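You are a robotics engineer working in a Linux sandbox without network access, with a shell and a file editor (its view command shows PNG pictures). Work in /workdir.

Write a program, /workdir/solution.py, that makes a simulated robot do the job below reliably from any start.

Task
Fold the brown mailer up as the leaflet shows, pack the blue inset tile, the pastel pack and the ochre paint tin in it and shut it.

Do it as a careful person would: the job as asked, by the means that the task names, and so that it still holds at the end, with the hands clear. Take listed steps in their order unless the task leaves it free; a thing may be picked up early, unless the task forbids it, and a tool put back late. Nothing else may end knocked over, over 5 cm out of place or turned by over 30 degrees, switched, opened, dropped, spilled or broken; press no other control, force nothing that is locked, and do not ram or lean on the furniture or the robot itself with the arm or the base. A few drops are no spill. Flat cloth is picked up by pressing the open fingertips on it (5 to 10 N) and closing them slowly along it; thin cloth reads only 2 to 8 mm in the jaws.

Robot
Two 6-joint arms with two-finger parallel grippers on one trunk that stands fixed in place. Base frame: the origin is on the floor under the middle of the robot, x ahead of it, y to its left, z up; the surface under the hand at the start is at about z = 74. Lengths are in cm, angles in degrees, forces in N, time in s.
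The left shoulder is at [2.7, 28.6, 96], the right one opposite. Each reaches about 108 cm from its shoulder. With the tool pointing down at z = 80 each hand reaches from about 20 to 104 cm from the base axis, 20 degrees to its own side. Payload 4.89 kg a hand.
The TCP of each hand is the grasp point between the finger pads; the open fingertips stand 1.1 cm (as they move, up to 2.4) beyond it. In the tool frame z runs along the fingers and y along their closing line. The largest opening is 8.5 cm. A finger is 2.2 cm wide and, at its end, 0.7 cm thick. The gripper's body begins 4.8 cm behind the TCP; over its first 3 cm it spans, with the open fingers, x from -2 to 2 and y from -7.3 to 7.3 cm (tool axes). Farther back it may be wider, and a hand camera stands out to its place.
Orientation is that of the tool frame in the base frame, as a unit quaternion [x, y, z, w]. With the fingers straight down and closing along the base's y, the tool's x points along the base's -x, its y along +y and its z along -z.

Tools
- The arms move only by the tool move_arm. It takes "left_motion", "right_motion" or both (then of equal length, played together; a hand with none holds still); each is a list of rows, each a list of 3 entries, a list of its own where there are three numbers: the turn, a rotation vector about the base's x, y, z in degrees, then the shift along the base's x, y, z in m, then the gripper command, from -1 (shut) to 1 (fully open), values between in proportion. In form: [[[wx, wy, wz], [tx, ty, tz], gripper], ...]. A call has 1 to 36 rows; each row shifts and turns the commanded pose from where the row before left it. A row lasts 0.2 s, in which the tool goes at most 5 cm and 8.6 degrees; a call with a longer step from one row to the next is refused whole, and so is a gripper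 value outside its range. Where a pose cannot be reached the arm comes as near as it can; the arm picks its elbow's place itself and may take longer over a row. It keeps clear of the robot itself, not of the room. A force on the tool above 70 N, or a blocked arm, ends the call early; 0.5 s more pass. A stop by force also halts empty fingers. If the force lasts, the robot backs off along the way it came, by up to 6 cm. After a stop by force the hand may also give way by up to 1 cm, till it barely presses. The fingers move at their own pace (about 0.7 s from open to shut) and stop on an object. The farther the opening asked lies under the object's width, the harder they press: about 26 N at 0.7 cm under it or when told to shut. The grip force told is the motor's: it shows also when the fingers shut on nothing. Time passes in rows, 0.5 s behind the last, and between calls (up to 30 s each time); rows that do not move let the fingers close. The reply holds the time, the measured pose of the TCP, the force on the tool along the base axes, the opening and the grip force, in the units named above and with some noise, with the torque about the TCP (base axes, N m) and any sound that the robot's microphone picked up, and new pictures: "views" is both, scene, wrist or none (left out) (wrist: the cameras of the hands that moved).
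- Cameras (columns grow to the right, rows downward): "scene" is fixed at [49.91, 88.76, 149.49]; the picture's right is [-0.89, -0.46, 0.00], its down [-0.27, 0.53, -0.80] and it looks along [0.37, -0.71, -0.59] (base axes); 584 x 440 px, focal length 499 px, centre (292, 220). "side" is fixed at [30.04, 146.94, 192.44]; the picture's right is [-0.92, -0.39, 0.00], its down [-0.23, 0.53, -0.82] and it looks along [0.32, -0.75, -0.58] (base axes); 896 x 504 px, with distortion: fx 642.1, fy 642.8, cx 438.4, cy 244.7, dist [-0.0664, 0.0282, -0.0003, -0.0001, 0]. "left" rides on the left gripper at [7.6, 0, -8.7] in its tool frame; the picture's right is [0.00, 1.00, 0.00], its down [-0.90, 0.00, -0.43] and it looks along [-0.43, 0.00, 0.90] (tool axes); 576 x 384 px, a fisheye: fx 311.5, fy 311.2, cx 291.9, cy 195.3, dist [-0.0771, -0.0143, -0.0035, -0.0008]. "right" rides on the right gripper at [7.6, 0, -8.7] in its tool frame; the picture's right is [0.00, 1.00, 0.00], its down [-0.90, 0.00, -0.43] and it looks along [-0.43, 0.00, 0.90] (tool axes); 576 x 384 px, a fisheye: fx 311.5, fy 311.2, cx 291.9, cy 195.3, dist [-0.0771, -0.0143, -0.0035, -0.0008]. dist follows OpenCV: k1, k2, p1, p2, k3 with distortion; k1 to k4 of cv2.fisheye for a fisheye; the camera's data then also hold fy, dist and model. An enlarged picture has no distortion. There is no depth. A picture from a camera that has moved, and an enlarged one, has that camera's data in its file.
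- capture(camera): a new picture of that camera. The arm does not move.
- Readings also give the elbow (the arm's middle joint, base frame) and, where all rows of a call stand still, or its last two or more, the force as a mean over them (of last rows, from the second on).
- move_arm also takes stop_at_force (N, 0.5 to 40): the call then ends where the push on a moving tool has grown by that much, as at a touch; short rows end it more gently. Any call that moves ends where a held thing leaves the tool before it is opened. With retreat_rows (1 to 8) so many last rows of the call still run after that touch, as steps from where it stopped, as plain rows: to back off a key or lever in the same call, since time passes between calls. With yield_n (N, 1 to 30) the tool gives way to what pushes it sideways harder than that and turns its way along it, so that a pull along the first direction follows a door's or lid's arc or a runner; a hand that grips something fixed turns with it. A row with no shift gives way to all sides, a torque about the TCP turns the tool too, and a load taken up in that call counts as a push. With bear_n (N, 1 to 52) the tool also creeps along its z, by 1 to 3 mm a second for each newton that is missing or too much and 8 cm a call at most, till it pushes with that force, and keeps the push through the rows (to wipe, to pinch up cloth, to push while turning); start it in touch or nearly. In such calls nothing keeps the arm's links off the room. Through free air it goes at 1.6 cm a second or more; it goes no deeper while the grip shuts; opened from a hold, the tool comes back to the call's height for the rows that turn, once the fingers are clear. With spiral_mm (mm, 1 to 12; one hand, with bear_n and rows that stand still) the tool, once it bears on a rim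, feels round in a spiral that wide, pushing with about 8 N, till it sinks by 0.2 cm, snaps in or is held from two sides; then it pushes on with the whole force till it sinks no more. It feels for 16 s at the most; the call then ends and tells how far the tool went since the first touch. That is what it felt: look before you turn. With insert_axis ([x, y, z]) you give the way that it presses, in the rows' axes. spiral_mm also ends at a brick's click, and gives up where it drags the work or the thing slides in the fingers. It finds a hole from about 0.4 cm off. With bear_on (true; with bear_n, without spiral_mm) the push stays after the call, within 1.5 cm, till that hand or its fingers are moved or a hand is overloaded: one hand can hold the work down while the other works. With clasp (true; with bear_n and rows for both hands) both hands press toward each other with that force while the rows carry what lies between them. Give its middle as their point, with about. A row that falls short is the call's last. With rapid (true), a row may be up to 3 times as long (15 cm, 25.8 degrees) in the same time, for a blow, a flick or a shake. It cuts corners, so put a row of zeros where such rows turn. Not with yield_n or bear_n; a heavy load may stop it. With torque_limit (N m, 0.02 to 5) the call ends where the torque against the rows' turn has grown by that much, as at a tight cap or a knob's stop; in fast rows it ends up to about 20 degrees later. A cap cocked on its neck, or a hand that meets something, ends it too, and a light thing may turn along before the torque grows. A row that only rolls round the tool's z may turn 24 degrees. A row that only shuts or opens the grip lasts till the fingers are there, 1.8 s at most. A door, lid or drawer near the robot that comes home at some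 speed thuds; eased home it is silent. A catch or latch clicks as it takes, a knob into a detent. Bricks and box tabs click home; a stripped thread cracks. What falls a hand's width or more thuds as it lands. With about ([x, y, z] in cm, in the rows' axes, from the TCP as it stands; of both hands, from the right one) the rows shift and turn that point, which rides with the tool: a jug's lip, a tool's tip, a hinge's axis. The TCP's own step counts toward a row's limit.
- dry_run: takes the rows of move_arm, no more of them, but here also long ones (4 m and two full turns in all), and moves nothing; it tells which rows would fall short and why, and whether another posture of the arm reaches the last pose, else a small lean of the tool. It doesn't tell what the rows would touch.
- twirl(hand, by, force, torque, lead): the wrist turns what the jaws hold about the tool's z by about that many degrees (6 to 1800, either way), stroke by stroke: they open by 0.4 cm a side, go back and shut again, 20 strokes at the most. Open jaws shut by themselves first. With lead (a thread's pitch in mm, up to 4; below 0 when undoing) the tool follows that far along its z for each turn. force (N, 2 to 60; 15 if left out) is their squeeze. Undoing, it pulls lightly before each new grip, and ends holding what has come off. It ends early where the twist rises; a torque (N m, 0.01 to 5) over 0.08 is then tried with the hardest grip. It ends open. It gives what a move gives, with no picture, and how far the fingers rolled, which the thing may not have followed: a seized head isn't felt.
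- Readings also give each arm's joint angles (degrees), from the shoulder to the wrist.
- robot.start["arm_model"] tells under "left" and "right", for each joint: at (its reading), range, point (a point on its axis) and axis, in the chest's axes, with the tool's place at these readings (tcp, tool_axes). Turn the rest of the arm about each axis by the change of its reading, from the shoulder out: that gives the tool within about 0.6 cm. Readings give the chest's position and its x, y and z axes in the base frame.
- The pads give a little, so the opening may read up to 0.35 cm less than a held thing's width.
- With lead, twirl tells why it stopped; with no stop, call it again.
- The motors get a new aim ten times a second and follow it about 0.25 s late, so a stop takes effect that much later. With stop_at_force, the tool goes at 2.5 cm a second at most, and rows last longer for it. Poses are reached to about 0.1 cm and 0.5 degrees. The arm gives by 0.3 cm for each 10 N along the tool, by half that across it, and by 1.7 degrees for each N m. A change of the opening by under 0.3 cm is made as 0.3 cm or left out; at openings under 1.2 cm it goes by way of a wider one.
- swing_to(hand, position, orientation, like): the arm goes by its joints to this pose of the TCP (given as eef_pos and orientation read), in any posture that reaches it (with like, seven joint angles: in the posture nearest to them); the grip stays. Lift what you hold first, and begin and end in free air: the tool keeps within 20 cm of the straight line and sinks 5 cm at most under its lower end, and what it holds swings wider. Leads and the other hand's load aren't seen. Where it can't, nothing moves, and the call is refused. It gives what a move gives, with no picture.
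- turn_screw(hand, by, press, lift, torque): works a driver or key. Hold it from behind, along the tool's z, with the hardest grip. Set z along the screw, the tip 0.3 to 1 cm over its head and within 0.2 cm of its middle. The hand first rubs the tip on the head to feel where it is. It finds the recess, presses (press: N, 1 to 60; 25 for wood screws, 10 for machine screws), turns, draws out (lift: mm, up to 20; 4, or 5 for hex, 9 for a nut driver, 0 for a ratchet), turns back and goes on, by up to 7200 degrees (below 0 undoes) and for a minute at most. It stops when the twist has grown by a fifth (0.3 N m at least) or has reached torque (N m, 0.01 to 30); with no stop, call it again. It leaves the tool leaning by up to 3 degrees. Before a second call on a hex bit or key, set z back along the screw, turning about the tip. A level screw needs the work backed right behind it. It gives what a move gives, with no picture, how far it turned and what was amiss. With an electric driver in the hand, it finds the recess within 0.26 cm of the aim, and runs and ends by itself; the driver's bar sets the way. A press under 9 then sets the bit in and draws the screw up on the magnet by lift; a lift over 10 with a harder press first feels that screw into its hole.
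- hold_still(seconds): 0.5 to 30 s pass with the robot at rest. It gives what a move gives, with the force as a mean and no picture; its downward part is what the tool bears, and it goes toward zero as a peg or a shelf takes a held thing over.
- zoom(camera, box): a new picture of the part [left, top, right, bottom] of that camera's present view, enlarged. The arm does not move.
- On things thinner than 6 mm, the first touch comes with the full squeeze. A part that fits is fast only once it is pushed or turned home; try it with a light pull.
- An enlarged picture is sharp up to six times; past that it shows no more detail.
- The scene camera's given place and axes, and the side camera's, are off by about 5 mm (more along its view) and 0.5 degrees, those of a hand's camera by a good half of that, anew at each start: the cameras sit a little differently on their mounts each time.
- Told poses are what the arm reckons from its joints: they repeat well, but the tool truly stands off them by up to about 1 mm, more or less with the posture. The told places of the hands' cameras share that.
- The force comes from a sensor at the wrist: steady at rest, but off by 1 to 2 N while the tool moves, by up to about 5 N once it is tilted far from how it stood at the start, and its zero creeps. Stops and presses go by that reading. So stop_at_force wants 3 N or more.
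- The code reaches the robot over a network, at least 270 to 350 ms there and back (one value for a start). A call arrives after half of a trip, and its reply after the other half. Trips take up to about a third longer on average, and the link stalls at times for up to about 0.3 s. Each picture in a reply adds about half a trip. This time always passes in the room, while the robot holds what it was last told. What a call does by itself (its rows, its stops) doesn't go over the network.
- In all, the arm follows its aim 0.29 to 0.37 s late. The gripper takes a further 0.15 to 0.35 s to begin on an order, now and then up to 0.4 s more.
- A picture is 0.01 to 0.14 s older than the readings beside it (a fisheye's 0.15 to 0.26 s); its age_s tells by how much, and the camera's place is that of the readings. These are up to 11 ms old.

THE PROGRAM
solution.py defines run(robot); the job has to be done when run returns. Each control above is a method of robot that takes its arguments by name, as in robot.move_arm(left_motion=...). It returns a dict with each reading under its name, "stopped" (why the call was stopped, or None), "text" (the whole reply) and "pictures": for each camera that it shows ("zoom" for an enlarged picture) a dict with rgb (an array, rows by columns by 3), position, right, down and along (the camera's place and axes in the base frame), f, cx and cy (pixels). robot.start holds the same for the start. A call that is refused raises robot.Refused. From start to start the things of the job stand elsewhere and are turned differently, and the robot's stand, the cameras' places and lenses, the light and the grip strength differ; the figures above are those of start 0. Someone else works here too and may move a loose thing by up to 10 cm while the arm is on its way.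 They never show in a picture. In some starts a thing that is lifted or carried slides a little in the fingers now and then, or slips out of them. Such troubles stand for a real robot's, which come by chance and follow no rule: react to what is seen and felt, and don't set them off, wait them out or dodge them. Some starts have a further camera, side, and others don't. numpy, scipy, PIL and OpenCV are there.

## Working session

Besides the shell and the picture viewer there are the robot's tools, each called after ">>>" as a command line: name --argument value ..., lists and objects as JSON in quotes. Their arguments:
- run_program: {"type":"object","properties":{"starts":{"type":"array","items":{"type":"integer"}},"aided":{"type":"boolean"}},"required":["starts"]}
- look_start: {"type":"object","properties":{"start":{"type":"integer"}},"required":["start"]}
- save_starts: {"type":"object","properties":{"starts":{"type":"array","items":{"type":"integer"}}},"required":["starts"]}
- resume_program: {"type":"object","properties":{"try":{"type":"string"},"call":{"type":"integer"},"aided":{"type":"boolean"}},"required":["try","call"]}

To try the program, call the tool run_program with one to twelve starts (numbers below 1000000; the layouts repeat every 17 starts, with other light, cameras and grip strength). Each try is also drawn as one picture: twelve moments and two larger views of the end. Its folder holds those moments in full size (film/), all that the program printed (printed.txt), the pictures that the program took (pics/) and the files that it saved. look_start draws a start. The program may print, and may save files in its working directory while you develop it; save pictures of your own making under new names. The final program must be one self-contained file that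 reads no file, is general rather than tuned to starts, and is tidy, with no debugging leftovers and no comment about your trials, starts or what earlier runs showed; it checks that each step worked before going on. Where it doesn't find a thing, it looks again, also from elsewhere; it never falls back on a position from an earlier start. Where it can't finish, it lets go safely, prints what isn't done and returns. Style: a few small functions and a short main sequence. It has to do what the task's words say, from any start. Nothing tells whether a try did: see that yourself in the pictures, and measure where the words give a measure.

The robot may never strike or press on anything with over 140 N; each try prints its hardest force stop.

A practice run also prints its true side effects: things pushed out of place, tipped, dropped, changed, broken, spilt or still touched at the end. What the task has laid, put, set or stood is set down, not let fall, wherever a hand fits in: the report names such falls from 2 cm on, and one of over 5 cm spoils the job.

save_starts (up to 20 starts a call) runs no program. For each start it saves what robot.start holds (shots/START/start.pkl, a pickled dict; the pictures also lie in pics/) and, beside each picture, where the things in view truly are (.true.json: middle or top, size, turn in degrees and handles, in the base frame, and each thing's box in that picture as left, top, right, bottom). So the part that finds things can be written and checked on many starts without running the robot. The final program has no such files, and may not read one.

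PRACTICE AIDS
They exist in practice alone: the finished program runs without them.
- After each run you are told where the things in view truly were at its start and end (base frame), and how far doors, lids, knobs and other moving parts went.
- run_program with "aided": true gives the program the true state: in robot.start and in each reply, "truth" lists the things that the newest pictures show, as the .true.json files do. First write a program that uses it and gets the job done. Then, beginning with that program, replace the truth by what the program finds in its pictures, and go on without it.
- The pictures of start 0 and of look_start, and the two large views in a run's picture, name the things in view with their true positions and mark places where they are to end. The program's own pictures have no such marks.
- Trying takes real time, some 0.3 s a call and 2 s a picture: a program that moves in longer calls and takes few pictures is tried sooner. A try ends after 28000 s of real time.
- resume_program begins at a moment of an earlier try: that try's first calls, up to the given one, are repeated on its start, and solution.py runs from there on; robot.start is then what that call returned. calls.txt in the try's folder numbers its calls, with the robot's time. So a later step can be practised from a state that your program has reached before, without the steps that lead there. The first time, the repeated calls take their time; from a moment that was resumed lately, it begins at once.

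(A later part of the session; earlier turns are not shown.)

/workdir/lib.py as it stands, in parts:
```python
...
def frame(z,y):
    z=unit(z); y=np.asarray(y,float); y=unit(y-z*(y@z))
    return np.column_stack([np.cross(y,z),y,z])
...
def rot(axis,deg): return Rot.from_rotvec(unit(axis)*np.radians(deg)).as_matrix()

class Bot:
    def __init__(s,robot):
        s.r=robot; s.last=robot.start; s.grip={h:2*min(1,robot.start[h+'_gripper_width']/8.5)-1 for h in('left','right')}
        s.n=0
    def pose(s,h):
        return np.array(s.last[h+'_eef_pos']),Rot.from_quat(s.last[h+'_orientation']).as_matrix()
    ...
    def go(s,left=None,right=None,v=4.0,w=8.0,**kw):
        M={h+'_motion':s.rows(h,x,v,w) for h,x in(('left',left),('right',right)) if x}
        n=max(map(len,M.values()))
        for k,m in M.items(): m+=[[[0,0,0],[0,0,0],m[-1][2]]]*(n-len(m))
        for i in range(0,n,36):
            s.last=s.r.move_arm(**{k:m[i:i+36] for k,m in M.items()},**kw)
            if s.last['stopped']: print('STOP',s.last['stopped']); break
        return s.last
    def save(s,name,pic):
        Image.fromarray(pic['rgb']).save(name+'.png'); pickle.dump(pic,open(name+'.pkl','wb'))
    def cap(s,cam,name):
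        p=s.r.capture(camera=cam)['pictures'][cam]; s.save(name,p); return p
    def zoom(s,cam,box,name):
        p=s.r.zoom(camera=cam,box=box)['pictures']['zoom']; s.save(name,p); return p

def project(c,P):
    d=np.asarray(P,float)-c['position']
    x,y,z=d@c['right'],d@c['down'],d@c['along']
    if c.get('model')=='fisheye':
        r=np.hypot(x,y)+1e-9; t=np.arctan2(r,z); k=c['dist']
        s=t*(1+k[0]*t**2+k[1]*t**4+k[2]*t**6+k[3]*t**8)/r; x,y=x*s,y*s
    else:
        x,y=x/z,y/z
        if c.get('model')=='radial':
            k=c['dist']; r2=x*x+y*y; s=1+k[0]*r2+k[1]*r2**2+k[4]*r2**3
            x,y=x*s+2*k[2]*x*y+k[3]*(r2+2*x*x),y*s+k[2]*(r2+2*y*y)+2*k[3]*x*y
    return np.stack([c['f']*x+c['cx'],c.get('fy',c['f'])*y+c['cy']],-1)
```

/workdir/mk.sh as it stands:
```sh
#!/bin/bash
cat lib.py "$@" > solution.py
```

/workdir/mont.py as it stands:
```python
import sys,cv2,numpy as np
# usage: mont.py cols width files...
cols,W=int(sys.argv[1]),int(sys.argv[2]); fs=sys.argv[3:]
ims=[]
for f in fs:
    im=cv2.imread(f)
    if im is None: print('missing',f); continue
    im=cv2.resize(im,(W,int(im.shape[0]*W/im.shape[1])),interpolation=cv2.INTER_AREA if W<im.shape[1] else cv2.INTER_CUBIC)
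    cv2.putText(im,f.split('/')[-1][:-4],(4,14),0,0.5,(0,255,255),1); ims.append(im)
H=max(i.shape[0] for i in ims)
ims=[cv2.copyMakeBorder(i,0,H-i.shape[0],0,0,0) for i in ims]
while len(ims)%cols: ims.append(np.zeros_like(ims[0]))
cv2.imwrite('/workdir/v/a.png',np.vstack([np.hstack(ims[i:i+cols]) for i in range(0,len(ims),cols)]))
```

```bash
cd /workdir; cat >> lib.py <<'E'

def log(*a):
    with open('log.txt','a') as f: print(*a,file=f)
def f1(x,n=1): return np.round(np.asarray(x,float),n).tolist()
SHORT={'front wall':'F','back wall':'B','lid':'LID','left front ear':'eFL','right front ear':'eFR','left back ear':'eBL','right back ear':'eBR','left outer wall':'oL','right outer wall':'oR','left wall top':'tL','right wall top':'tR','left inner wall':'iL','right inner wall':'iR','left lid wing':'wL','right lid wing':'wR'}
class Dev(Bot):
    def __init__(s,robot):
        super().__init__(robot); s.T={}; s.g={}; s.take(robot.start)
        for h in('left','right'):
            if robot.start[h+'_gripper_width']<0.2: s.grip[h]=-1
    def take(s,r):
        new=[]
        for t in r.get('truth') or []:
            n=t['name'].replace('brown mailer','').strip() or 'box'; n=SHORT.get(n,n); s.T[n]=t; new.append(n)
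        return new
    def setbox(s):
        t=s.T['box']; a=np.radians(t['yaw']+90)
        s.C=np.array([*t['centre'][:2],74.0]); s.A=rot([0,0,1],np.degrees(a))
    def P(s,u,v,z): return s.C+s.A@np.array([u,v,z],float)
    def F(s,z,y): return s.A@frame(z,y)
    def tip(s,u,v,z,R,g=None,L=2.4):
        return (s.P(u,v,z)-R[:,2]*L,R,g)
    def loc(s,h,L=2.4):
        p,R=s.pose(h); return s.A.T@(p+R[:,2]*L-s.C)
    def rep(s,tag,r=None):
        r=r or s.last; new=s.take(r)
        log(tag,'t=%.0f'%r['t'] if 't' in r else '',' '.join(f"{n}={s.T[n]['now']:.0f}" for n in sorted(new) if 'now' in s.T[n]),
            ('box',s.T['box']['centre'],s.T['box']['yaw'],s.T['box']['tilt']) if 'box' in new else '')
        log('     ',*[f"{h[0]}:{f1(s.loc(h),2)} F{f1(s.A.T@np.array(s.last[h+'_ft_force']))} w{s.last[h+'_gripper_width']}" for h in('left','right')], s.last['stopped'] or '')
        for l in s.last['text'].split('\n'):
            if any(k in l for k in('reach','sound','short','clear','heard','click','thud')): log('      !',l[:200])
    def see(s,tag,cams=('scene',)):
        for c in cams:
            r=s.r.capture(camera=c); s.save(f'{s.n:02d}{tag}_{c}',r['pictures'][c]); s.rep(tag+' '+c,dict(r,t=r.get('t',0)))
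        s.n+=1
    def zm(s,tag,cam='scene',rad=22):
        c=s.r.start['pictures'].get(cam) if s.r.start.get('pictures') else None
        if c is None: c=s.r.capture(camera=cam)['pictures'][cam]; s.r.start.setdefault('pictures',{})[cam]=c
        p=s.P(2,0,4); q=project(c,p); d=rad*c['f']/np.linalg.norm(p-c['position']); H,W=c['rgb'].shape[:2]; e=d*H/W
        x=np.clip(q[0],d,W-d); y=np.clip(q[1],e,H-e)
        r=s.r.zoom(camera=cam,box=[int(x-d),int(y-e),int(x+d),int(y+e)]); Image.fromarray(r['pictures']['zoom']['rgb']).save(f'{s.n:02d}{tag}_z{cam}.png'); s.n+=1
        s.rep(tag+' z'+cam,dict(r,t=r.get('t',0)))
E
cat > t.py <<'E'
def run(robot):
    b=Dev(robot); b.setbox()
    RL=b.F([0.2,-0.6,-0.8],[1,0,0.0]); RL=b.F([0,-0.6,-0.8],[0,1,0]); RR=b.F([0.1,0,-1],[0,1,0])
    b.go(left=[b.tip(3,7,10,RL,-1),b.tip(3,7,1.5,RL)],right=[b.tip(-13.9,-5,10,RR,-1),b.tip(-13.9,-5,1,RR)]); b.rep('above')
    b.go(left=[b.tip(3,7,0,RL)],stop_at_force=8); b.rep('hold')
    b.go(right=[b.tip(-13.9,-5,-0.5,RR)],stop_at_force=3,v=0.2); b.rep('table')
    z=b.loc('right')[2]+0.12
    b.go(right=[b.tip(-13.9,-5,z,RR)]); b.rep('up')
    b.go(right=[b.tip(-13.0,-5,z,RR)],stop_at_force=3,v=0.1); b.rep('edge')
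    u=b.loc('right')[0]
    for a in (5,10,15,20,30,45):
        r=np.radians(a)
        b.go(right=[b.tip(u+6.4*(1-np.cos(r))+a*0.004,-5,z+6.4*np.sin(r),RR)],v=0.3); b.see(f'a{a}',['right'])
    b.zm('a45')
    # over-fold
    for a in (90,130,160):
        way=[]
        for c in range(45,a+1,10):
            r=np.radians(c); way.append(b.tip(-6.4-5*np.cos(r)-1.2*np.sin(r),-5,0.15+5*np.sin(r)+max(0,-np.cos(r))*0.4,RR))
        b.go(right=way,v=1); b.see(f'f{a}',['right'])
        b.go(right=way[::-1]+[b.tip(-13.9,-5,4,RR)],v=1.5); b.see(f'b{a}',['right'])
    b.r.hold_still(seconds=20); b.see('later',['right','scene'])
E
./mk.sh t.py
```

```text
(no output)
```

>>> run_program --starts '[5]' --aided true

```text
start 5: the program ran to its end; ended at 71 s after 33 calls; force stops 0; side effects: order box is still touched; picture: runs/004_start5/film.png
truly, at the start (base frame, cm): brown mailer middle [74.0, -2.3, 74.1], turned -93.0 degrees; blue inset tile middle [86.7, 24.6, 74.8], turned -54.0 degrees; brown mailer inside top [74.4, -2.3, 74.3], turned -93.0 degrees; pastel pack middle [68.5, -33.8, 74.8], turned -32.0 degrees; ochre paint tin middle [86.0, -23.9, 74.8], turned -82.0 degrees; brown mailer left front ear middle [65.3, 11.1, 74.1], turned to -0.0 degrees (shut 90.0, open 0.0); brown mailer left inner wall middle [75.1, 18.1, 74.1], turned to 0.0 degrees (shut 90.0, open 0.0); brown mailer left wall top middle [74.9, 14.7, 74.1], turned to 0.0 degrees (shut 90.0, open 0.0); brown mailer left outer wall middle [74.7, 11.2, 74.1], turned to 0.0 degrees (shut 90.0, open 0.0); brown mailer right front ear middle [63.9, -14.6, 74.1], turned to -0.0 degrees (shut 90.0, open 0.0); brown mailer right inner wall middle [72.9, -22.7, 74.1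], turned to 0.0 degrees (shut 90.0, open 0.0); brown mailer right wall top middle [73.1, -19.3, 74.1], turned to 0.0 degrees (shut 90.0, open 0.0); brown mailer front wall middle [64.5, -1.8, 74.1], turned to 0.0 degrees (shut 90.0, open 0.0); brown mailer right outer wall middle [73.3, -15.8, 74.1], turned to 0.0 degrees (shut 90.0, open 0.0); brown mailer left back ear middle [84.1, 10.0, 74.1], turned to 0.0 degrees (shut 90.0, open 0.0); brown mailer right back ear middle [82.7, -15.6, 74.1], turned to 0.0 degrees (shut 90.0, open 0.0)
truly, at the end (base frame, cm): brown mailer middle [74.0, -2.3, 74.1], turned -93.0 degrees; blue inset tile middle [86.7, 24.6, 74.8], turned -54.0 degrees; brown mailer inside top [74.4, -2.3, 74.3], turned -93.0 degrees; pastel pack middle [68.5, -33.8, 74.8], turned -32.0 degrees; ochre paint tin middle [86.0, -23.9, 74.8], turned -82.0 degrees; brown mailer left outer wall middle [74.7, 11.2, 74.1], turned to 0.0 degrees (shut 90.0, open 0.0); brown mailer left back ear middle [84.1, 10.0, 74.1], turned to 0.0 degrees (shut 90.0, open 0.0); brown mailer left wall top middle [74.9, 14.7, 74.1], turned to -0.0 degrees (shut 90.0, open 0.0); brown mailer front wall middle [64.5, -1.8, 74.1], turned to 0.0 degrees (shut 90.0, open 0.0); brown mailer back wall middle [83.6, -2.8, 74.1], turned to 0.0 degrees (shut 90.0, open 0.0); brown mailer right front ear middle [63.9, -14.6, 74.2], turned to -0.0 degrees (shut 90.0, open 0.0); brown mailer left inner wall middle [75.1, 18.1, 74.1], turned to 0.0 degrees (shut 90.0, open 0.0); brown mailer left front ear middle [65.3, 11.0, 74.1], turned to 0.0 degrees (shut 90.0, open 0.0); brown mailer left lid wing middle [93.7, 8.2, 74.1], turned to 0.0 degrees (shut 90.0, open 0.0); brown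 mailer right outer wall middle [73.3, -15.8, 74.1], turned to -0.0 degrees (shut 90.0, open 0.0); brown mailer lid middle [92.9, -3.3, 74.1], turned to -0.0 degrees (shut 90.0, open 0.0)
truly, parts that move: brown mailer left front ear turns from 90 (shut) to 0 (open) degrees: -0 at the start, -0 to -0 on the way, 0 at the end; brown mailer left inner wall turns from 90 (shut) to 0 (open) degrees: 0 at the start, 0 to 0 on the way, 0 at the end; brown mailer left wall top turns from 90 (shut) to 0 (open) degrees: 0 at the start, 0 to 0 on the way, -0 at the end; brown mailer left outer wall turns from 90 (shut) to 0 (open) degrees: 0 at the start, 0 to 0 on the way, 0 at the end; brown mailer right front ear turns from 90 (shut) to 0 (open) degrees: -0 at the start, -0 to -0 on the way, -0 at the end; brown mailer right inner wall turns from 90 (shut) to 0 (open) degrees: 0 at the start, 0 to 0 on the way, 0 at the end; brown mailer right wall top turns from 90 (shut) to 0 (open) degrees: 0 at the start, 0 to 0 on the way, -0 at the end; brown mailer front wall turns from 90 (shut) to 0 (open) degrees: 0 at the start, 0 to 0 on the way, 0 at the end
STOP stopped in row 1 (left hand): the force on the tool changed by as much as was asked; the commanded pose now lies on the row's line, as far along as the tool got
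STOP stopped in row 7 (right hand): the force on the tool changed by as much as was asked; the commanded pose now lies on the row's line, as far along as the tool got
STOP stopped in row 9 (right hand): the force on the tool changed by as much as was asked; the commanded pose now lies on the row's line, as far along as the tool got
```

```bash
cd /workdir; cd $(ls -d runs/* | tail -1); cat log.txt; python3 ../../mont.py 4 440 [0-9]*.png
```

```text
above t=3 B=-0 F=0 LID=-0 eBL=0 eFL=-0 eFR=-0 iL=0 oL=0 oR=0 tL=0 wL=0 ('box', [74.0, -2.3, 74.1], -93.0, 0)
      l:[3.02, 6.95, 1.56] F[-0.6, 1.1, 0.4] w0.0 r:[-13.87, -5.0, 1.01] F[0.2, 0.4, 0.3] w0.0 
hold t=5 B=0 F=0 LID=-0 eBL=0 eFL=0 eFR=-0 iL=-0 oL=0 oR=-0 tL=-0 wL=0 ('box', [74.0, -2.3, 74.1], -93.0, 0)
      l:[2.97, 7.03, 0.51] F[-0.1, 0.6, 2.3] w0.0 r:[-13.89, -5.02, 1.01] F[0.3, 0.1, 0.2] w0.0 stopped in row 1 (left hand): the force on the tool changed by as much as was asked; the commanded pose now lies on the row's line, as far along as the tool got
table t=7 B=0 F=0 LID=-0 eBL=0 eFL=0 eFR=-0 iL=-0 oL=0 oR=0 tL=-0 wL=0 ('box', [74.0, -2.3, 74.1], -93.0, 0)
      l:[2.97, 7.05, 0.53] F[-0.4, 0.8, 1.2] w0.0 r:[-13.89, -4.99, 0.12] F[0.7, -0.3, 0.9] w0.0 stopped in row 7 (right hand): the force on the tool changed by as much as was asked; the commanded pose now lies on the row's line, as far along as the tool got
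up t=8 B=0 F=0 LID=-0 eBL=0 eFL=0 eFR=-0 iL=-0 oL=0 oR=0 tL=-0 wL=0 ('box', [74.0, -2.3, 74.1], -93.0, 0)
      l:[2.97, 7.05, 0.53] F[-0.5, 1.1, 0.7] w0.0 r:[-13.89, -5.02, 0.22] F[0.5, -0.7, 0.2] w0.0 
edge t=11 B=0 F=-0 eBL=0 eFL=0 eFR=0 iL=-0 oL=0 oR=0 tL=-0 tR=-0 wL=0 ('box', [74.0, -2.3, 74.2], -93.0, 0)
      l:[2.97, 7.05, 0.54] F[-0.7, 1.3, 1.2] w0.0 r:[-13.09, -4.94, 0.29] F[-0.1, -0.0, 0.2] w0.0 stopped in row 9 (right hand): the force on the tool changed by as much as was asked; the commanded pose now lies on the row's line, as far along as the tool got
a5 right t=0 B=0 F=-0 eBL=0 eFL=0 eFR=0 iL=-0 oL=0 oR=0 tL=-0 tR=-0 wL=0 ('box', [74.0, -2.3, 74.2], -93.0, 0)
      l:[2.97, 7.05, 0.53] F[-0.4, 1.1, 0.7] w0.0 r:[-13.02, -5.06, 0.69] F[0.6, -0.4, -0.1] w0.0 
a10 right t=0 B=0 F=-0 eBL=0 eFL=0 eFR=0 iL=-0 oL=0 oR=0 tL=-0 tR=-0 wL=0 ('box', [74.0, -2.3, 74.1], -93.0, 0)
      l:[2.97, 7.05, 0.54] F[-0.3, 1.5, 0.7] w0.0 r:[-12.99, -4.91, 1.4] F[0.7, -0.7, 0.0] w0.0 
a15 right t=0 B=0 F=-0 eBL=0 eFL=0 eFR=0 iL=-0 oL=0 oR=0 tL=-0 tR=-0 wL=0 ('box', [74.0, -2.3, 74.1], -93.0, 0)
      l:[2.97, 7.05, 0.53] F[-0.6, 1.3, 0.9] w0.0 r:[-12.79, -5.04, 1.88] F[0.1, 0.3, -0.1] w0.0 
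a20 right t=0 B=0 F=-0 eBL=0 eFL=0 eFR=0 iL=-0 oL=0 oR=0 tL=-0 tR=-0 wL=0 ('box', [74.0, -2.3, 74.1], -93.0, 0)
      l:[2.97, 7.05, 0.53] F[-0.5, 1.1, 0.8] w0.0 r:[-12.61, -5.04, 2.46] F[-0.4, -0.1, -0.9] w0.0 
a30 right t=0 B=0 F=0 eBL=0 eFL=0 eFR=0 iL=-0 oL=0 oR=0 tL=-0 tR=-0 wL=0 ('box', [74.0, -2.3, 74.1], -93.0, 0)
      l:[2.97, 7.05, 0.54] F[-0.7, 1.1, 0.8] w0.0 r:[-12.12, -4.96, 3.46] F[0.3, -0.4, 0.4] w0.0 
a45 right t=0 B=0 F=0 eBL=0 eFL=0 eFR=0 iL=-0 oL=0 oR=-0 tL=-0 tR=-0 wL=0 ('box', [74.0, -2.3, 74.1], -93.0, 0)
      l:[2.97, 7.05, 0.54] F[-0.9, 1.5, 0.7] w0.0 r:[-10.98, -5.03, 4.73] F[-0.3, 0.3, -0.3] w0.0 
a45 zscene t=0 B=0 F=0 eBL=0 eFL=0 eFR=0 iL=-0 oL=0 oR=-0 tL=-0 tR=-0 wL=0 ('box', [74.0, -2.3, 74.1], -93.0, 0)
      l:[2.97, 7.05, 0.54] F[-0.9, 1.5, 0.7] w0.0 r:[-10.98, -5.03, 4.73] F[-0.3, 0.3, -0.3] w0.0 
f90 right t=0 B=0 F=0 eBL=0 eFL=0 eFR=0 iL=-0 oL=0 oR=-0 tL=-0 tR=-0 wL=0 ('box', [74.0, -2.3, 74.1], -93.0, 0)
      l:[2.97, 7.05, 0.53] F[-1.0, 1.4, 0.7] w0.0 r:[-8.09, -5.01, 5.15] F[-0.3, -0.6, 0.1] w0.0 
b90 right t=0 B=0 F=0 LID=-0 eBL=0 eFL=0 eFR=0 iL=0 oL=0 oR=-0 tL=-0 wL=0 ('box', [74.0, -2.3, 74.1], -93.0, 0)
      l:[2.97, 7.05, 0.54] F[-0.5, 1.2, 0.5] w0.0 r:[-13.87, -4.99, 3.99] F[0.7, -1.1, 0.1] w0.0 
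f130 right t=0 B=0 F=0 eBL=0 eFL=0 eFR=-0 iL=0 oL=0 oR=-0 tL=-0 tR=-0 wL=0 ('box', [74.0, -2.3, 74.1], -93.0, 0)
      l:[2.97, 7.05, 0.54] F[-0.9, 0.9, 1.1] w0.0 r:[-4.55, -4.95, 4.44] F[-0.1, -0.6, 0.7] w0.0 
b130 right t=0 B=0 F=0 LID=-0 eBL=0 eFL=0 eFR=-0 iL=0 oL=0 oR=-0 tL=-0 wL=0 ('box', [74.0, -2.3, 74.1], -93.0, 0)
      l:[2.97, 7.05, 0.54] F[-0.8, 1.2, 0.6] w0.0 r:[-13.92, -5.06, 3.97] F[0.8, -0.4, 0.2] w0.0 
f160 right t=0 B=0 F=0 eBL=0 eBR=0 eFL=0 eFR=-0 iL=0 oL=0 oR=-0 tL=-0 tR=-0 ('box', [74.0, -2.3, 74.1], -93.0, 0)
      l:[2.97, 7.05, 0.54] F[-0.7, 0.9, 0.8] w0.0 r:[-2.28, -5.02, 2.59] F[0.5, -0.7, 0.2] w0.0 
b160 right t=0 B=0 F=0 LID=-0 eBL=0 eFL=0 eFR=-0 iL=0 oL=0 oR=-0 tL=-0 wL=0 ('box', [74.0, -2.3, 74.1], -93.0, 0)
      l:[2.97, 7.05, 0.54] F[-0.4, 1.2, 0.6] w0.0 r:[-13.97, -5.03, 4.01] F[0.5, -0.2, 0.9] w0.0 
later right t=0 B=0 F=0 LID=-0 eBL=0 eFL=0 eFR=-0 iL=0 oL=0 oR=-0 tL=-0 wL=0 ('box', [74.0, -2.3, 74.1], -93.0, 0)
      l:[2.97, 7.05, 0.54] F[-0.4, 1.2, 0.6] w0.0 r:[-13.97, -5.03, 4.01] F[0.5, -0.2, 0.9] w0.0 
later scene t=0 B=0 F=0 LID=-0 eBL=0 eFL=0 eFR=-0 iL=0 oL=0 oR=-0 tL=-0 wL=0 ('box', [74.0, -2.3, 74.1], -93.0, 0)
      l:[2.97, 7.05, 0.54] F[-0.4, 1.2, 0.6] w0.0 r:[-13.97, -5.03, 4.01] F[0.5, -0.2, 0.9] w0.0 
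```

```bash
cd /workdir; python3 - <<'E'
s=open('lib.py').read()
a=s.index("    def rep(s,tag"); b=s.index("    def see(s")
s=s[:a]+'''    def rep(s,tag,r=None,hands='lr'):
        r=r or s.last; new=s.take(r)
        t=s.T['box']; bx=''
        if 'box' in new:
            d=s.A.T@(np.array(t['centre'])-s.C); da=t['yaw']+90-np.degrees(np.arctan2(s.A[1,0],s.A[0,0]))
            if np.abs(d-[0,0,.1]).max()>0.15 or abs(da)>0.7 or t['tilt']: bx=f"box{f1(d)} {da:.0f} t{t['tilt']}"
        log(tag,' '.join(f"{n}={s.T[n]['now']:.0f}" for n in sorted(new) if abs(s.T[n].get('now',0))>0.6),bx,'|',
            *[f"{h[0]}{f1(s.loc(h),2)} F{f1(s.A.T@np.array(s.last[h+'_ft_force']))}".replace(', ',' ')+(f" w{s.last[h+'_gripper_width']}" if s.last[h+'_gripper_width']>0 else '') for h in('left','right') if h[0] in hands], (s.last['stopped'] or '')[:60])
        if s.last is not getattr(s,'told',None):
            s.told=s.last
            for l in s.last['text'].split('\\n'):
                if not any(l.startswith(k) for k in('t:','left_','right_','chest','left joints','right joints','stopped in')) and l.strip(): log('      !',l[:200])
'''+s[b:]
s=s.replace("print('STOP',s.last['stopped']); break","break")
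s=s.replace("s.rep(tag+' '+c,dict(r,t=r.get('t',0)))","s.rep(tag,r)").replace("s.rep(tag+' z'+cam,dict(r,t=r.get('t',0)))","s.rep(tag,r)")
open('lib.py','w').write(s)
E
cat > t.py <<'E'
def run(robot):
    b=Dev(robot); b.setbox()
    RL=b.F([0,-0.6,-0.8],[0,1,0]); RR=b.F([0,0,-1],[0,1,0])
    b.go(left=[b.tip(3,7,10,RL,-1),b.tip(3,7,1.0,RL)],right=[b.tip(-14.4,-5,10,RR,-1),b.tip(-14.4,-5,0.6,RR)]); b.rep('above')
    b.go(left=[(None,None)]*5,bear_n=10,bear_on=True); b.rep('hold')
    b.go(right=[b.tip(-14.4,-5,-0.5,RR)],stop_at_force=3,v=0.2); b.rep('table')
    z=b.loc('right')[2]+0.05
    b.go(right=[b.tip(-14.4,-5,z,RR)]); b.rep('up')
    b.go(right=[b.tip(-13.5,-5,z,RR)],stop_at_force=3,v=0.1); b.rep('edge')
    u=b.loc('right')[0]+0.05
    for a in (0,5,10,15,20,30,45):
        r=np.radians(a)
        b.go(right=[b.tip(u+6.4*(1-np.cos(r))+a*0.004,-5,z+6.4*np.sin(r),RR)],v=0.3,views='wrist'); b.rep(f'a{a}')
    b.zm('a45')
    for a in (90,130,160):
        way=[]
        for c in range(40,a+1,10):
            r=np.radians(c); way.append(b.tip(-6.4-5*np.cos(r)-1.25*np.sin(r)*(c<=90)-(1.25*(c>90)),-5,0.15+5*np.sin(r)+max(0,-np.cos(r))*0.2,RR))
        b.go(right=way,v=1); b.see(f'f{a}',['right'])
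        b.go(right=way[::-1]+[b.tip(-13.9,-5,3,RR)],v=1.5); b.see(f'b{a}',['right'])
    b.r.hold_still(seconds=20); b.see('later',['right','scene'])
E
./mk.sh t.py
cat > last.sh <<'E'
#!/bin/bash
cd /workdir; cd $(ls -d runs/* | tail -1); pwd; cat log.txt; grep -A12 Traceback printed.txt; python3 ../../mont.py ${1:-4} ${2:-440} [0-9]*.png
E
chmod +x last.sh
```

```text
(no output)
```

>>> run_program --starts '[5]' --aided true

```text
start 5: the program ran to its end; ended at 70 s after 28 calls; force stops 0; side effects: order box is still touched; picture: runs/005_start5/film.png
truly, at the start (base frame, cm): brown mailer middle [74.0, -2.3, 74.1], turned -93.0 degrees; blue inset tile middle [86.7, 24.6, 74.8], turned -54.0 degrees; brown mailer inside top [74.4, -2.3, 74.3], turned -93.0 degrees; pastel pack middle [68.5, -33.8, 74.8], turned -32.0 degrees; ochre paint tin middle [86.0, -23.9, 74.8], turned -82.0 degrees; brown mailer left front ear middle [65.3, 11.1, 74.1], turned to -0.0 degrees (shut 90.0, open 0.0); brown mailer left inner wall middle [75.1, 18.1, 74.1], turned to 0.0 degrees (shut 90.0, open 0.0); brown mailer left wall top middle [74.9, 14.7, 74.1], turned to 0.0 degrees (shut 90.0, open 0.0); brown mailer left outer wall middle [74.7, 11.2, 74.1], turned to 0.0 degrees (shut 90.0, open 0.0); brown mailer right front ear middle [63.9, -14.6, 74.1], turned to -0.0 degrees (shut 90.0, open 0.0); brown mailer right inner wall middle [72.9, -22.7, 74.1], turned to 0.0 degrees (shut 90.0, open 0.0); brown mailer right wall top middle [73.1, -19.3, 74.1], turned to 0.0 degrees (shut 90.0, open 0.0); brown mailer front wall middle [64.5, -1.8, 74.1], turned to 0.0 degrees (shut 90.0, open 0.0); brown mailer right outer wall middle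 [73.3, -15.8, 74.1], turned to 0.0 degrees (shut 90.0, open 0.0); brown mailer left back ear middle [84.1, 10.0, 74.1], turned to 0.0 degrees (shut 90.0, open 0.0); brown mailer right back ear middle [82.7, -15.6, 74.1], turned to 0.0 degrees (shut 90.0, open 0.0)
truly, at the end (base frame, cm): brown mailer middle [74.1, -2.7, 74.1], turned -93.0 degrees; blue inset tile middle [86.7, 24.6, 74.8], turned -54.0 degrees; brown mailer inside top [74.5, -2.7, 74.3], turned -93.0 degrees; pastel pack middle [68.5, -33.8, 74.8], turned -32.0 degrees; ochre paint tin middle [86.0, -23.9, 74.8], turned -82.0 degrees; brown mailer left outer wall middle [74.8, 10.8, 74.1], turned to 0.0 degrees (shut 90.0, open 0.0); brown mailer front wall middle [64.6, -2.2, 74.2], turned to 0.7 degrees (shut 90.0, open 0.0); brown mailer left back ear middle [84.2, 9.7, 74.2], turned to 0.0 degrees (shut 90.0, open 0.0); brown mailer left wall top middle [75.0, 14.3, 74.2], turned to -0.0 degrees (shut 90.0, open 0.0); brown mailer back wall middle [83.7, -3.1, 74.1], turned to 0.0 degrees (shut 90.0, open 0.0); brown mailer right front ear middle [64.1, -15.0, 74.2], turned to -0.0 degrees (shut 90.0, open 0.0); brown mailer left inner wall middle [75.1, 17.7, 74.2], turned to -0.0 degrees (shut 90.0, open 0.0); brown mailer left front ear middle [65.4, 10.7, 74.2], turned to -0.0 degrees (shut 90.0, open 0.0); brown mailer left lid wing middle [93.7, 7.9, 74.1], turned to 0.0 degrees (shut 90.0, open 0.0); brown mailer right outer wall middle [73.5, -16.1, 74.2], turned to 0.0 degrees (shut 90.0, open 0.0); brown mailer lid middle [93.1, -3.6, 74.2], turned to -0.0 degrees (shut 90.0, open 0.0)
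truly, parts that move: brown mailer left front ear turns from 90 (shut) to 0 (open) degrees: -0 at the start, -0 to -0 on the way, -0 at the end; brown mailer left inner wall turns from 90 (shut) to 0 (open) degrees: 0 at the start, 0 to 0 on the way, -0 at the end; brown mailer left wall top turns from 90 (shut) to 0 (open) degrees: 0 at the start, 0 to 0 on the way, -0 at the end; brown mailer left outer wall turns from 90 (shut) to 0 (open) degrees: 0 at the start, 0 to 0 on the way, 0 at the end; brown mailer right front ear turns from 90 (shut) to 0 (open) degrees: -0 at the start, -0 to -0 on the way, -0 at the end; brown mailer right inner wall turns from 90 (shut) to 0 (open) degrees: 0 at the start, 0 to 0 on the way, 0 at the end; brown mailer right wall top turns from 90 (shut) to 0 (open) degrees: 0 at the start, 0 to 0 on the way, -0 at the end; brown mailer front wall turns from 90 (shut) to 0 (open) degrees: 0 at the start, 0 to 0.7 on the way, 0.7 at the end
```

```bash
cd /workdir; ./last.sh
```

```text
/workdir/runs/005_start5
above   | l[2.96 6.97 0.99] F[-0.7 1.1 0.6] r[-14.39 -5.0 0.56] F[0.1 0.0 0.4] 
hold  box[0.1, -0.2, 0.1] 0 t0 | l[3.07 6.47 0.47] F[-1.7 4.0 6.1] r[-14.39 -5.04 0.62] F[-0.1 -0.3 0.5] 
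table  box[0.1, -0.2, 0.1] 0 t0 | l[3.07 6.44 0.46] F[-0.4 4.8 8.0] r[-14.44 -5.02 0.03] F[-0.2 -0.5 0.8] stopped in row 6 (right hand): the force on the tool changed
up  box[0.1, -0.2, 0.1] 0 t0 | l[3.07 6.44 0.46] F[-0.2 4.9 7.7] r[-14.39 -4.96 0.04] F[-0.1 -0.7 1.2] 
edge  box[0.1, -0.3, 0.1] 0 t0 | l[3.08 6.39 0.46] F[-0.0 4.7 7.9] r[-13.68 -5.0 0.12] F[-0.8 -0.4 0.0] stopped in row 9 (right hand): the force on the tool changed
a0  box[0.1, -0.3, 0.1] 0 t0 | l[3.08 6.39 0.46] F[0.1 4.8 8.1] r[-13.63 -4.94 0.06] F[-1.0 -0.8 0.5] 
a5 F=1 box[0.1, -0.3, 0.1] 0 t0 | l[3.08 6.37 0.46] F[-0.3 4.8 8.3] r[-13.61 -5.03 0.63] F[0.4 -0.4 0.1] 
a10 F=1 box[0.1, -0.3, 0.1] 0 t0 | l[3.08 6.35 0.46] F[-0.3 5.0 8.0] r[-13.47 -5.01 1.14] F[0.4 -0.4 -0.2] 
a15 F=1 box[0.1, -0.3, 0.1] 0 t0 | l[3.08 6.35 0.46] F[-0.2 5.2 8.0] r[-13.37 -5.01 1.8] F[0.2 0.2 0.0] 
a20 F=1 box[0.1, -0.3, 0.1] 0 t0 | l[3.08 6.34 0.46] F[-0.2 5.5 8.2] r[-13.18 -5.02 2.23] F[-0.2 -0.1 0.3] 
a30 F=1 box[0.1, -0.3, 0.1] 0 t0 | l[3.08 6.34 0.46] F[-0.3 4.7 8.0] r[-12.62 -5.0 3.3] F[0.1 -0.5 0.1] 
a45 F=1 box[0.1, -0.3, 0.1] 0 t0 | l[3.06 6.32 0.44] F[-0.4 4.5 8.0] r[-11.53 -5.01 4.66] F[-0.6 -0.6 0.0] 
a45 F=1 box[0.1, -0.3, 0.1] 0 t0 | l[3.06 6.32 0.44] F[-0.4 4.5 8.0] r[-11.53 -5.01 4.66] F[-0.6 -0.6 0.0] 
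f90 F=1 box[0.1, -0.3, 0.1] 0 t0 | l[3.06 6.31 0.42] F[-3.7 4.7 9.9] r[-7.65 -5.03 5.07] F[0.0 -0.3 0.5] 
b90 F=1 box[0.1, -0.3, 0.1] 0 t0 | l[3.07 6.3 0.42] F[-3.2 4.4 10.3] r[-13.87 -4.96 3.01] F[0.7 -0.7 0.3] 
f130 F=1 box[0.1, -0.3, 0.1] 0 t0 | l[3.07 6.29 0.42] F[-3.0 4.4 10.0] r[-4.5 -4.98 4.12] F[0.1 -0.4 0.4] 
b130 F=1 box[0.1, -0.3, 0.1] 0 t0 | l[3.08 6.28 0.42] F[-2.3 4.1 9.6] r[-13.86 -5.03 2.96] F[-0.2 -0.0 0.2] 
f160 F=1 box[0.1, -0.3, 0.1] 0 t0 | l[3.1 6.27 0.42] F[-2.5 3.9 9.7] r[-2.96 -5.03 2.13] F[-0.2 0.5 0.3] 
b160 F=1 box[0.1, -0.3, 0.1] 0 t0 | l[3.1 6.27 0.42] F[-2.2 3.6 9.6] r[-13.89 -4.94 3.01] F[0.4 -0.5 -0.1] 
later F=1 box[0.1, -0.4, 0.1] 0 t0 | l[3.1 6.27 0.42] F[-2.2 3.6 9.6] r[-13.89 -4.94 3.01] F[0.4 -0.5 -0.1] 
later F=1 box[0.1, -0.4, 0.1] 0 t0 | l[3.1 6.27 0.42] F[-2.2 3.6 9.6] r[-13.89 -4.94 3.01] F[0.4 -0.5 -0.1] 
```

```bash
cd /workdir; cat > t.py <<'E'
def run(robot):
    b=Dev(robot); b.setbox()
    RL=b.F([0,-0.5,-0.866],[0,1,0]); RR=b.F([0,0,-1],[0,1,0])
    b.go(left=[b.tip(3,7,10,RL,-1),b.tip(3,7,1.0,RL)],right=[b.tip(-14.4,-3,10,RR,-1),b.tip(-14.4,-3,0.6,RR)]); b.rep('above')
    b.go(left=[b.tip(3,7,0.0,RL)],v=0.3); b.rep('hold')
    z=0.08
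    b.go(right=[b.tip(-14.4,-3,z,RR)],v=0.3); b.rep('up')
    for d in (0.15,0.3,0.5):
        b.go(right=[b.tip(-13.8+d,-3,z,RR)],v=0.2); b.rep(f'edge{d}')
        for a in (2,5,10,15,20):
            r=np.radians(a)
            b.go(right=[b.tip(-13.8+d+6.3*(1-np.cos(r)),-3,z+6.3*np.sin(r),RR)],v=0.3,views='wrist'); b.rep(f'a{a}')
        if b.T['F']['now']>10: break
        b.go(right=[b.tip(-14.4,-3,2,RR),b.tip(-14.4,-3,z,RR)],v=0.5)
    b.zm('a45')
    b.go(right=[b.tip(-14.4,-3,2,RR)],views='wrist'); b.rep('let go')
    b.go(right=[b.tip(-14.4,-3,0.3,RR),b.tip(-12,-3,0.3,RR)],v=1,views='wrist'); b.rep('under')
    for a in (60,90,130,160):
        way=[]
        for c in range(30,a+1,10):
            r=np.radians(c); way.append(b.tip(-6.4-5*np.cos(r)-1.25,-3,0.15+5*np.sin(r)-(c<90)*np.cos(r)*0.2,RR))
        b.go(right=way,v=1); b.see(f'f{a}',['right'])
        b.go(right=way[::-1]+[b.tip(-13.9,-3,2,RR)],v=1.5); b.see(f'b{a}',['right'])
    b.r.hold_still(seconds=20); b.see('later',['right','scene'])
E
./mk.sh t.py
```

```text
(no output)
```

>>> run_program --starts '[5]' --aided true

```text
start 5: the program ran to its end; ended at 100 s after 46 calls; force stops 0; side effects: order box is still touched; picture: runs/006_start5/film.png
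truly, at the start (base frame, cm): brown mailer middle [74.0, -2.3, 74.1], turned -93.0 degrees; blue inset tile middle [86.7, 24.6, 74.8], turned -54.0 degrees; brown mailer inside top [74.4, -2.3, 74.3], turned -93.0 degrees; pastel pack middle [68.5, -33.8, 74.8], turned -32.0 degrees; ochre paint tin middle [86.0, -23.9, 74.8], turned -82.0 degrees; brown mailer left front ear middle [65.3, 11.1, 74.1], turned to -0.0 degrees (shut 90.0, open 0.0); brown mailer left inner wall middle [75.1, 18.1, 74.1], turned to 0.0 degrees (shut 90.0, open 0.0); brown mailer left wall top middle [74.9, 14.7, 74.1], turned to 0.0 degrees (shut 90.0, open 0.0); brown mailer left outer wall middle [74.7, 11.2, 74.1], turned to 0.0 degrees (shut 90.0, open 0.0); brown mailer right front ear middle [63.9, -14.6, 74.1], turned to -0.0 degrees (shut 90.0, open 0.0); brown mailer right inner wall middle [72.9, -22.7, 74.1], turned to 0.0 degrees (shut 90.0, open 0.0); brown mailer right wall top middle [73.1, -19.3, 74.1], turned to 0.0 degrees (shut 90.0, open 0.0); brown mailer front wall middle [64.5, -1.8, 74.1], turned to 0.0 degrees (shut 90.0, open 0.0); brown mailer right outer wall middle [73.3, -15.8, 74.1], turned to 0.0 degrees (shut 90.0, open 0.0); brown mailer left back ear middle [84.1, 10.0, 74.1], turned to 0.0 degrees (shut 90.0, open 0.0); brown mailer right back ear middle [82.7, -15.6, 74.1], turned to 0.0 degrees (shut 90.0, open 0.0)
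truly, at the end (base frame, cm): brown mailer middle [75.4, -2.3, 74.1], turned -88.0 degrees; blue inset tile middle [86.7, 24.6, 74.8], turned -54.0 degrees; brown mailer inside top [75.8, -2.3, 74.3], turned -88.0 degrees; pastel pack middle [68.5, -33.8, 74.8], turned -32.0 degrees; ochre paint tin middle [86.0, -23.9, 74.8], turned -82.0 degrees; brown mailer left outer wall middle [75.0, 11.2, 74.1], turned to 0.0 degrees (shut 90.0, open 0.0); brown mailer front wall middle [65.9, -2.6, 74.2], turned to 1.1 degrees (shut 90.0, open 0.0); brown mailer left back ear middle [84.5, 10.8, 74.2], turned to 0.0 degrees (shut 90.0, open 0.0); brown mailer left wall top middle [74.9, 14.6, 74.2], turned to -0.0 degrees (shut 90.0, open 0.0); brown mailer back wall middle [85.0, -2.1, 74.1], turned to 0.0 degrees (shut 90.0, open 0.0); brown mailer left inner wall middle [74.8, 18.1, 74.2], turned to -0.0 degrees (shut 90.0, open 0.0); brown mailer left front ear middle [65.6, 10.3, 74.2], turned to 0.0 degrees (shut 90.0, open 0.0); brown mailer right front ear middle [66.3, -15.5, 74.2], turned to 0.1 degrees (shut 90.0, open 0.0); brown mailer left lid wing middle [94.1, 9.7, 74.2], turned to 0.0 degrees (shut 90.0, open 0.0); brown mailer lid middle [94.3, -1.8, 74.2], turned to -0.0 degrees (shut 90.0, open 0.0); brown mailer right outer wall middle [75.8, -15.8, 74.2], turned to 0.0 degrees (shut 90.0, open 0.0)
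truly, parts that move: brown mailer left front ear turns from 90 (shut) to 0 (open) degrees: -0 at the start, -0 to -0 on the way, 0 at the end; brown mailer left inner wall turns from 90 (shut) to 0 (open) degrees: 0 at the start, 0 to 0 on the way, -0 at the end; brown mailer left wall top turns from 90 (shut) to 0 (open) degrees: 0 at the start, 0 to 0 on the way, -0 at the end; brown mailer left outer wall turns from 90 (shut) to 0 (open) degrees: 0 at the start, 0 to 0 on the way, 0 at the end; brown mailer right front ear turns from 90 (shut) to 0 (open) degrees: -0 at the start, -0 to 0.1 on the way, 0.1 at the end; brown mailer right inner wall turns from 90 (shut) to 0 (open) degrees: 0 at the start, 0 to 0 on the way, 0 at the end; brown mailer right wall top turns from 90 (shut) to 0 (open) degrees: 0 at the start, 0 to 0 on the way, -0 at the end; brown mailer front wall turns from 90 (shut) to 0 (open) degrees: 0 at the start, 0 to 4 on the way, 1.1 at the end
```

```bash
cd /workdir; ./last.sh
```

```text
/workdir/runs/006_start5
above   | l[3.01 6.98 0.99] F[-0.1 0.8 0.7] r[-14.36 -3.0 0.67] F[-0.1 -0.5 0.9] 
hold   | l[2.97 7.02 0.41] F[-2.6 1.5 7.9] r[-14.39 -3.02 0.67] F[-0.2 -0.6 0.8] 
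up   | l[2.97 7.02 0.4] F[-2.8 1.4 8.1] r[-14.44 -3.0 0.11] F[-0.3 -0.5 0.6] 
edge0.15   | l[3.06 7.04 0.4] F[-0.7 1.2 8.2] r[-13.71 -3.0 0.03] F[-2.9 -1.3 1.5] 
a2 F=1  | l[3.08 7.03 0.4] F[-0.4 1.4 8.0] r[-13.62 -3.04 0.21] F[-2.6 -1.3 -0.3] 
a5 F=1  | l[3.09 7.03 0.4] F[0.1 0.9 7.7] r[-13.49 -2.92 0.75] F[0.0 -0.3 -0.2] 
a10 F=1  | l[3.09 7.03 0.4] F[0.3 0.8 8.1] r[-13.71 -3.04 1.16] F[0.1 -0.6 0.1] 
a15 F=1  | l[3.09 7.03 0.4] F[0.0 1.0 8.0] r[-13.39 -2.98 1.69] F[0.1 -0.2 0.5] 
a20 F=1  | l[3.09 7.03 0.4] F[0.4 0.8 7.7] r[-13.27 -3.02 2.22] F[-0.5 -0.5 -0.4] 
edge0.3  box[0.2, 0.0, 0.1] 1 t0 | l[3.09 7.02 0.4] F[0.4 0.7 7.7] r[-13.56 -3.0 0.12] F[-1.2 0.4 0.4] 
a2 F=2 box[0.2, -0.1, 0.1] 1 t0 | l[3.1 7.01 0.4] F[0.4 0.4 7.6] r[-13.5 -3.09 0.27] F[-3.1 -0.8 0.6] 
a5 F=3 box[0.2, -0.1, 0.1] 1 t0 | l[3.11 7.02 0.4] F[0.7 0.2 7.6] r[-13.44 -2.94 0.63] F[-3.1 -1.4 -1.4] 
a10 F=1 box[0.2, -0.1, 0.1] 1 t0 | l[3.11 7.02 0.4] F[1.0 0.5 7.5] r[-13.35 -3.0 1.19] F[0.4 0.1 -0.1] 
a15 F=1 box[0.2, -0.1, 0.1] 1 t0 | l[3.11 7.02 0.4] F[0.7 0.7 7.6] r[-13.31 -2.99 1.73] F[0.8 -0.8 0.2] 
a20 F=1 box[0.2, -0.1, 0.1] 1 t0 | l[3.11 7.02 0.4] F[0.9 0.6 7.7] r[-13.13 -3.03 2.19] F[-0.1 -0.2 -0.1] 
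edge0.5 F=1 box[0.3, -0.1, 0.1] 1 t0 | l[3.12 7.03 0.4] F[1.1 0.7 7.8] r[-13.42 -3.09 0.02] F[-3.5 -2.0 0.9] 
a2 F=2 box[0.4, -0.1, 0.1] 1 t0 | l[3.11 7.02 0.4] F[2.1 1.3 7.6] r[-13.3 -3.02 0.25] F[-4.3 -2.3 0.3] 
a5 F=4 box[0.4, -0.1, 0.1] 2 t0 | l[3.11 7.02 0.39] F[2.2 1.0 7.5] r[-13.25 -2.95 0.67] F[-3.3 -1.0 -0.9] 
a10 F=1 box[0.4, -0.1, 0.1] 2 t0 | l[3.11 7.01 0.39] F[2.1 1.0 7.6] r[-13.09 -3.03 1.2] F[-0.1 -0.5 0.3] 
a15 F=1 box[0.4, -0.1, 0.1] 2 t0 | l[3.11 7.01 0.39] F[2.0 0.8 7.4] r[-13.12 -3.03 1.71] F[-0.6 -0.6 -1.0] 
a20 F=1 box[0.4, -0.1, 0.1] 2 t0 | l[3.11 7.01 0.4] F[1.9 1.0 7.4] r[-12.86 -2.91 2.3] F[0.7 -0.6 0.2] 
a45 F=1 box[0.4, -0.1, 0.1] 2 t0 | l[3.1 7.0 0.39] F[1.8 0.6 7.6] r[-14.42 -3.01 0.1] F[0.3 -0.7 1.2] 
let go F=1 box[0.4, -0.1, 0.1] 2 t0 | l[3.1 7.0 0.39] F[1.4 0.8 7.6] r[-14.45 -3.01 1.91] F[0.1 -0.7 -0.2] 
under  box[1.4, 0.1, 0.1] 4 t0 | l[3.16 7.12 0.43] F[2.8 2.6 7.0] r[-12.14 -3.12 0.29] F[-6.3 -2.9 1.0] 
f60 F=1 box[1.4, 0.1, 0.1] 4 t0 | l[3.14 7.11 0.43] F[2.3 2.2 7.4] r[-9.95 -2.91 4.41] F[0.1 -0.8 -0.1] 
b60 F=1 box[1.4, 0.1, 0.1] 4 t0 | l[3.14 7.11 0.42] F[2.4 2.0 7.5] r[-13.92 -3.01 2.08] F[-0.3 -0.9 0.9] 
f90 F=1 box[1.4, 0.1, 0.1] 5 t0 | l[3.13 7.1 0.42] F[1.8 2.1 7.6] r[-7.64 -2.95 5.14] F[-0.5 -0.7 0.6] 
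b90 F=1 box[1.4, 0.1, 0.1] 5 t0 | l[3.13 7.1 0.42] F[1.9 2.1 7.4] r[-13.95 -3.03 1.93] F[0.2 -0.8 0.8] 
f130 F=1 box[1.4, 0.1, 0.1] 5 t0 | l[3.12 7.09 0.42] F[1.3 2.2 7.6] r[-4.38 -3.01 3.98] F[-0.6 -0.8 0.3] 
b130 F=1 box[1.4, 0.1, 0.1] 5 t0 | l[3.11 7.09 0.42] F[1.2 2.0 7.5] r[-13.94 -3.02 2.05] F[0.4 -0.8 0.2] 
f160 F=1 box[1.4, 0.1, 0.1] 5 t0 | l[3.11 7.08 0.42] F[1.0 1.7 7.9] r[-2.91 -2.99 1.81] F[-0.2 -0.2 0.9] 
b160 F=1 box[1.4, 0.1, 0.1] 5 t0 | l[3.1 7.07 0.4] F[1.2 1.7 7.6] r[-13.96 -2.97 2.06] F[0.7 -1.2 0.1] 
later F=1 box[1.4, 0.1, 0.1] 5 t0 | l[3.1 7.07 0.4] F[1.2 1.7 7.6] r[-13.96 -2.97 2.06] F[0.7 -1.2 0.1] 
later F=1 box[1.4, 0.1, 0.1] 5 t0 | l[3.1 7.07 0.4] F[1.2 1.7 7.6] r[-13.96 -2.97 2.06] F[0.7 -1.2 0.1] 
```

```bash
cd /workdir; cat > t.py <<'E'
def run(robot):
    b=Dev(robot); b.setbox()
    RL=b.F([0,-0.55,-0.83],[0,1,0]); RR=b.F([0,0,-1],[0,1,0]); V=-2.5
    b.go(left=[b.tip(4,V,10,RL,-1),b.tip(4,V,1.0,RL)],right=[b.tip(-14.4,V,10,RR,-1),b.tip(-14.4,V,0.6,RR)]); b.rep('above')
    b.go(left=[b.tip(4,V,-0.7,RL)],v=0.3); b.rep('hold')
    z=0.0
    b.go(right=[b.tip(-14.4,V,z,RR)],v=0.3); b.rep('up')
    for d in (0.4,0.7):
        b.go(right=[b.tip(-13.8+d,V,z,RR)],v=0.2); b.rep(f'edge{d}')
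        way=[]
        for a in (2,5,8,11,15,20,25):
            r=np.radians(a)
            b.go(right=[b.tip(-13.8+d+6.3*(1-np.cos(r)),V,z+6.3*np.sin(r),RR)],v=0.3,views='wrist'); b.rep(f'a{a}')
        if b.T['F']['now']>10: break
        b.go(right=[b.tip(-14.4,V,2,RR),b.tip(-14.4,V,z,RR)],v=0.5)
    else: return
    b.zm('a45')
    b.go(right=[b.tip(-14.4,V,2.5,RR)],views='wrist'); b.rep('let go')
    b.go(right=[b.tip(-14.4,V,0.2,RR),b.tip(-12.8,V,0.2,RR)],v=1,views='wrist'); b.rep('under')
    for a in (60,90,130,160):
        way=[]
        for c in range(20,a+1,10):
            r=np.radians(c); way.append(b.tip(-6.3-4*np.cos(r)-1.25,V,0.15+4*np.sin(r)-(c<90)*np.cos(r)*0.2,RR) if c>40 else b.tip(-13.8+6.3*(1-np.cos(r)),V,0.2+c*0.03,RR))
        b.go(right=way,v=1); b.see(f'f{a}',['right'])
        b.go(right=way[::-1]+[b.tip(-13.9,V,1,RR)],v=1.5); b.see(f'b{a}',['right'])
    b.r.hold_still(seconds=20); b.see('later',['right','scene'])
E
./mk.sh t.py
```

```text
(no output)
```

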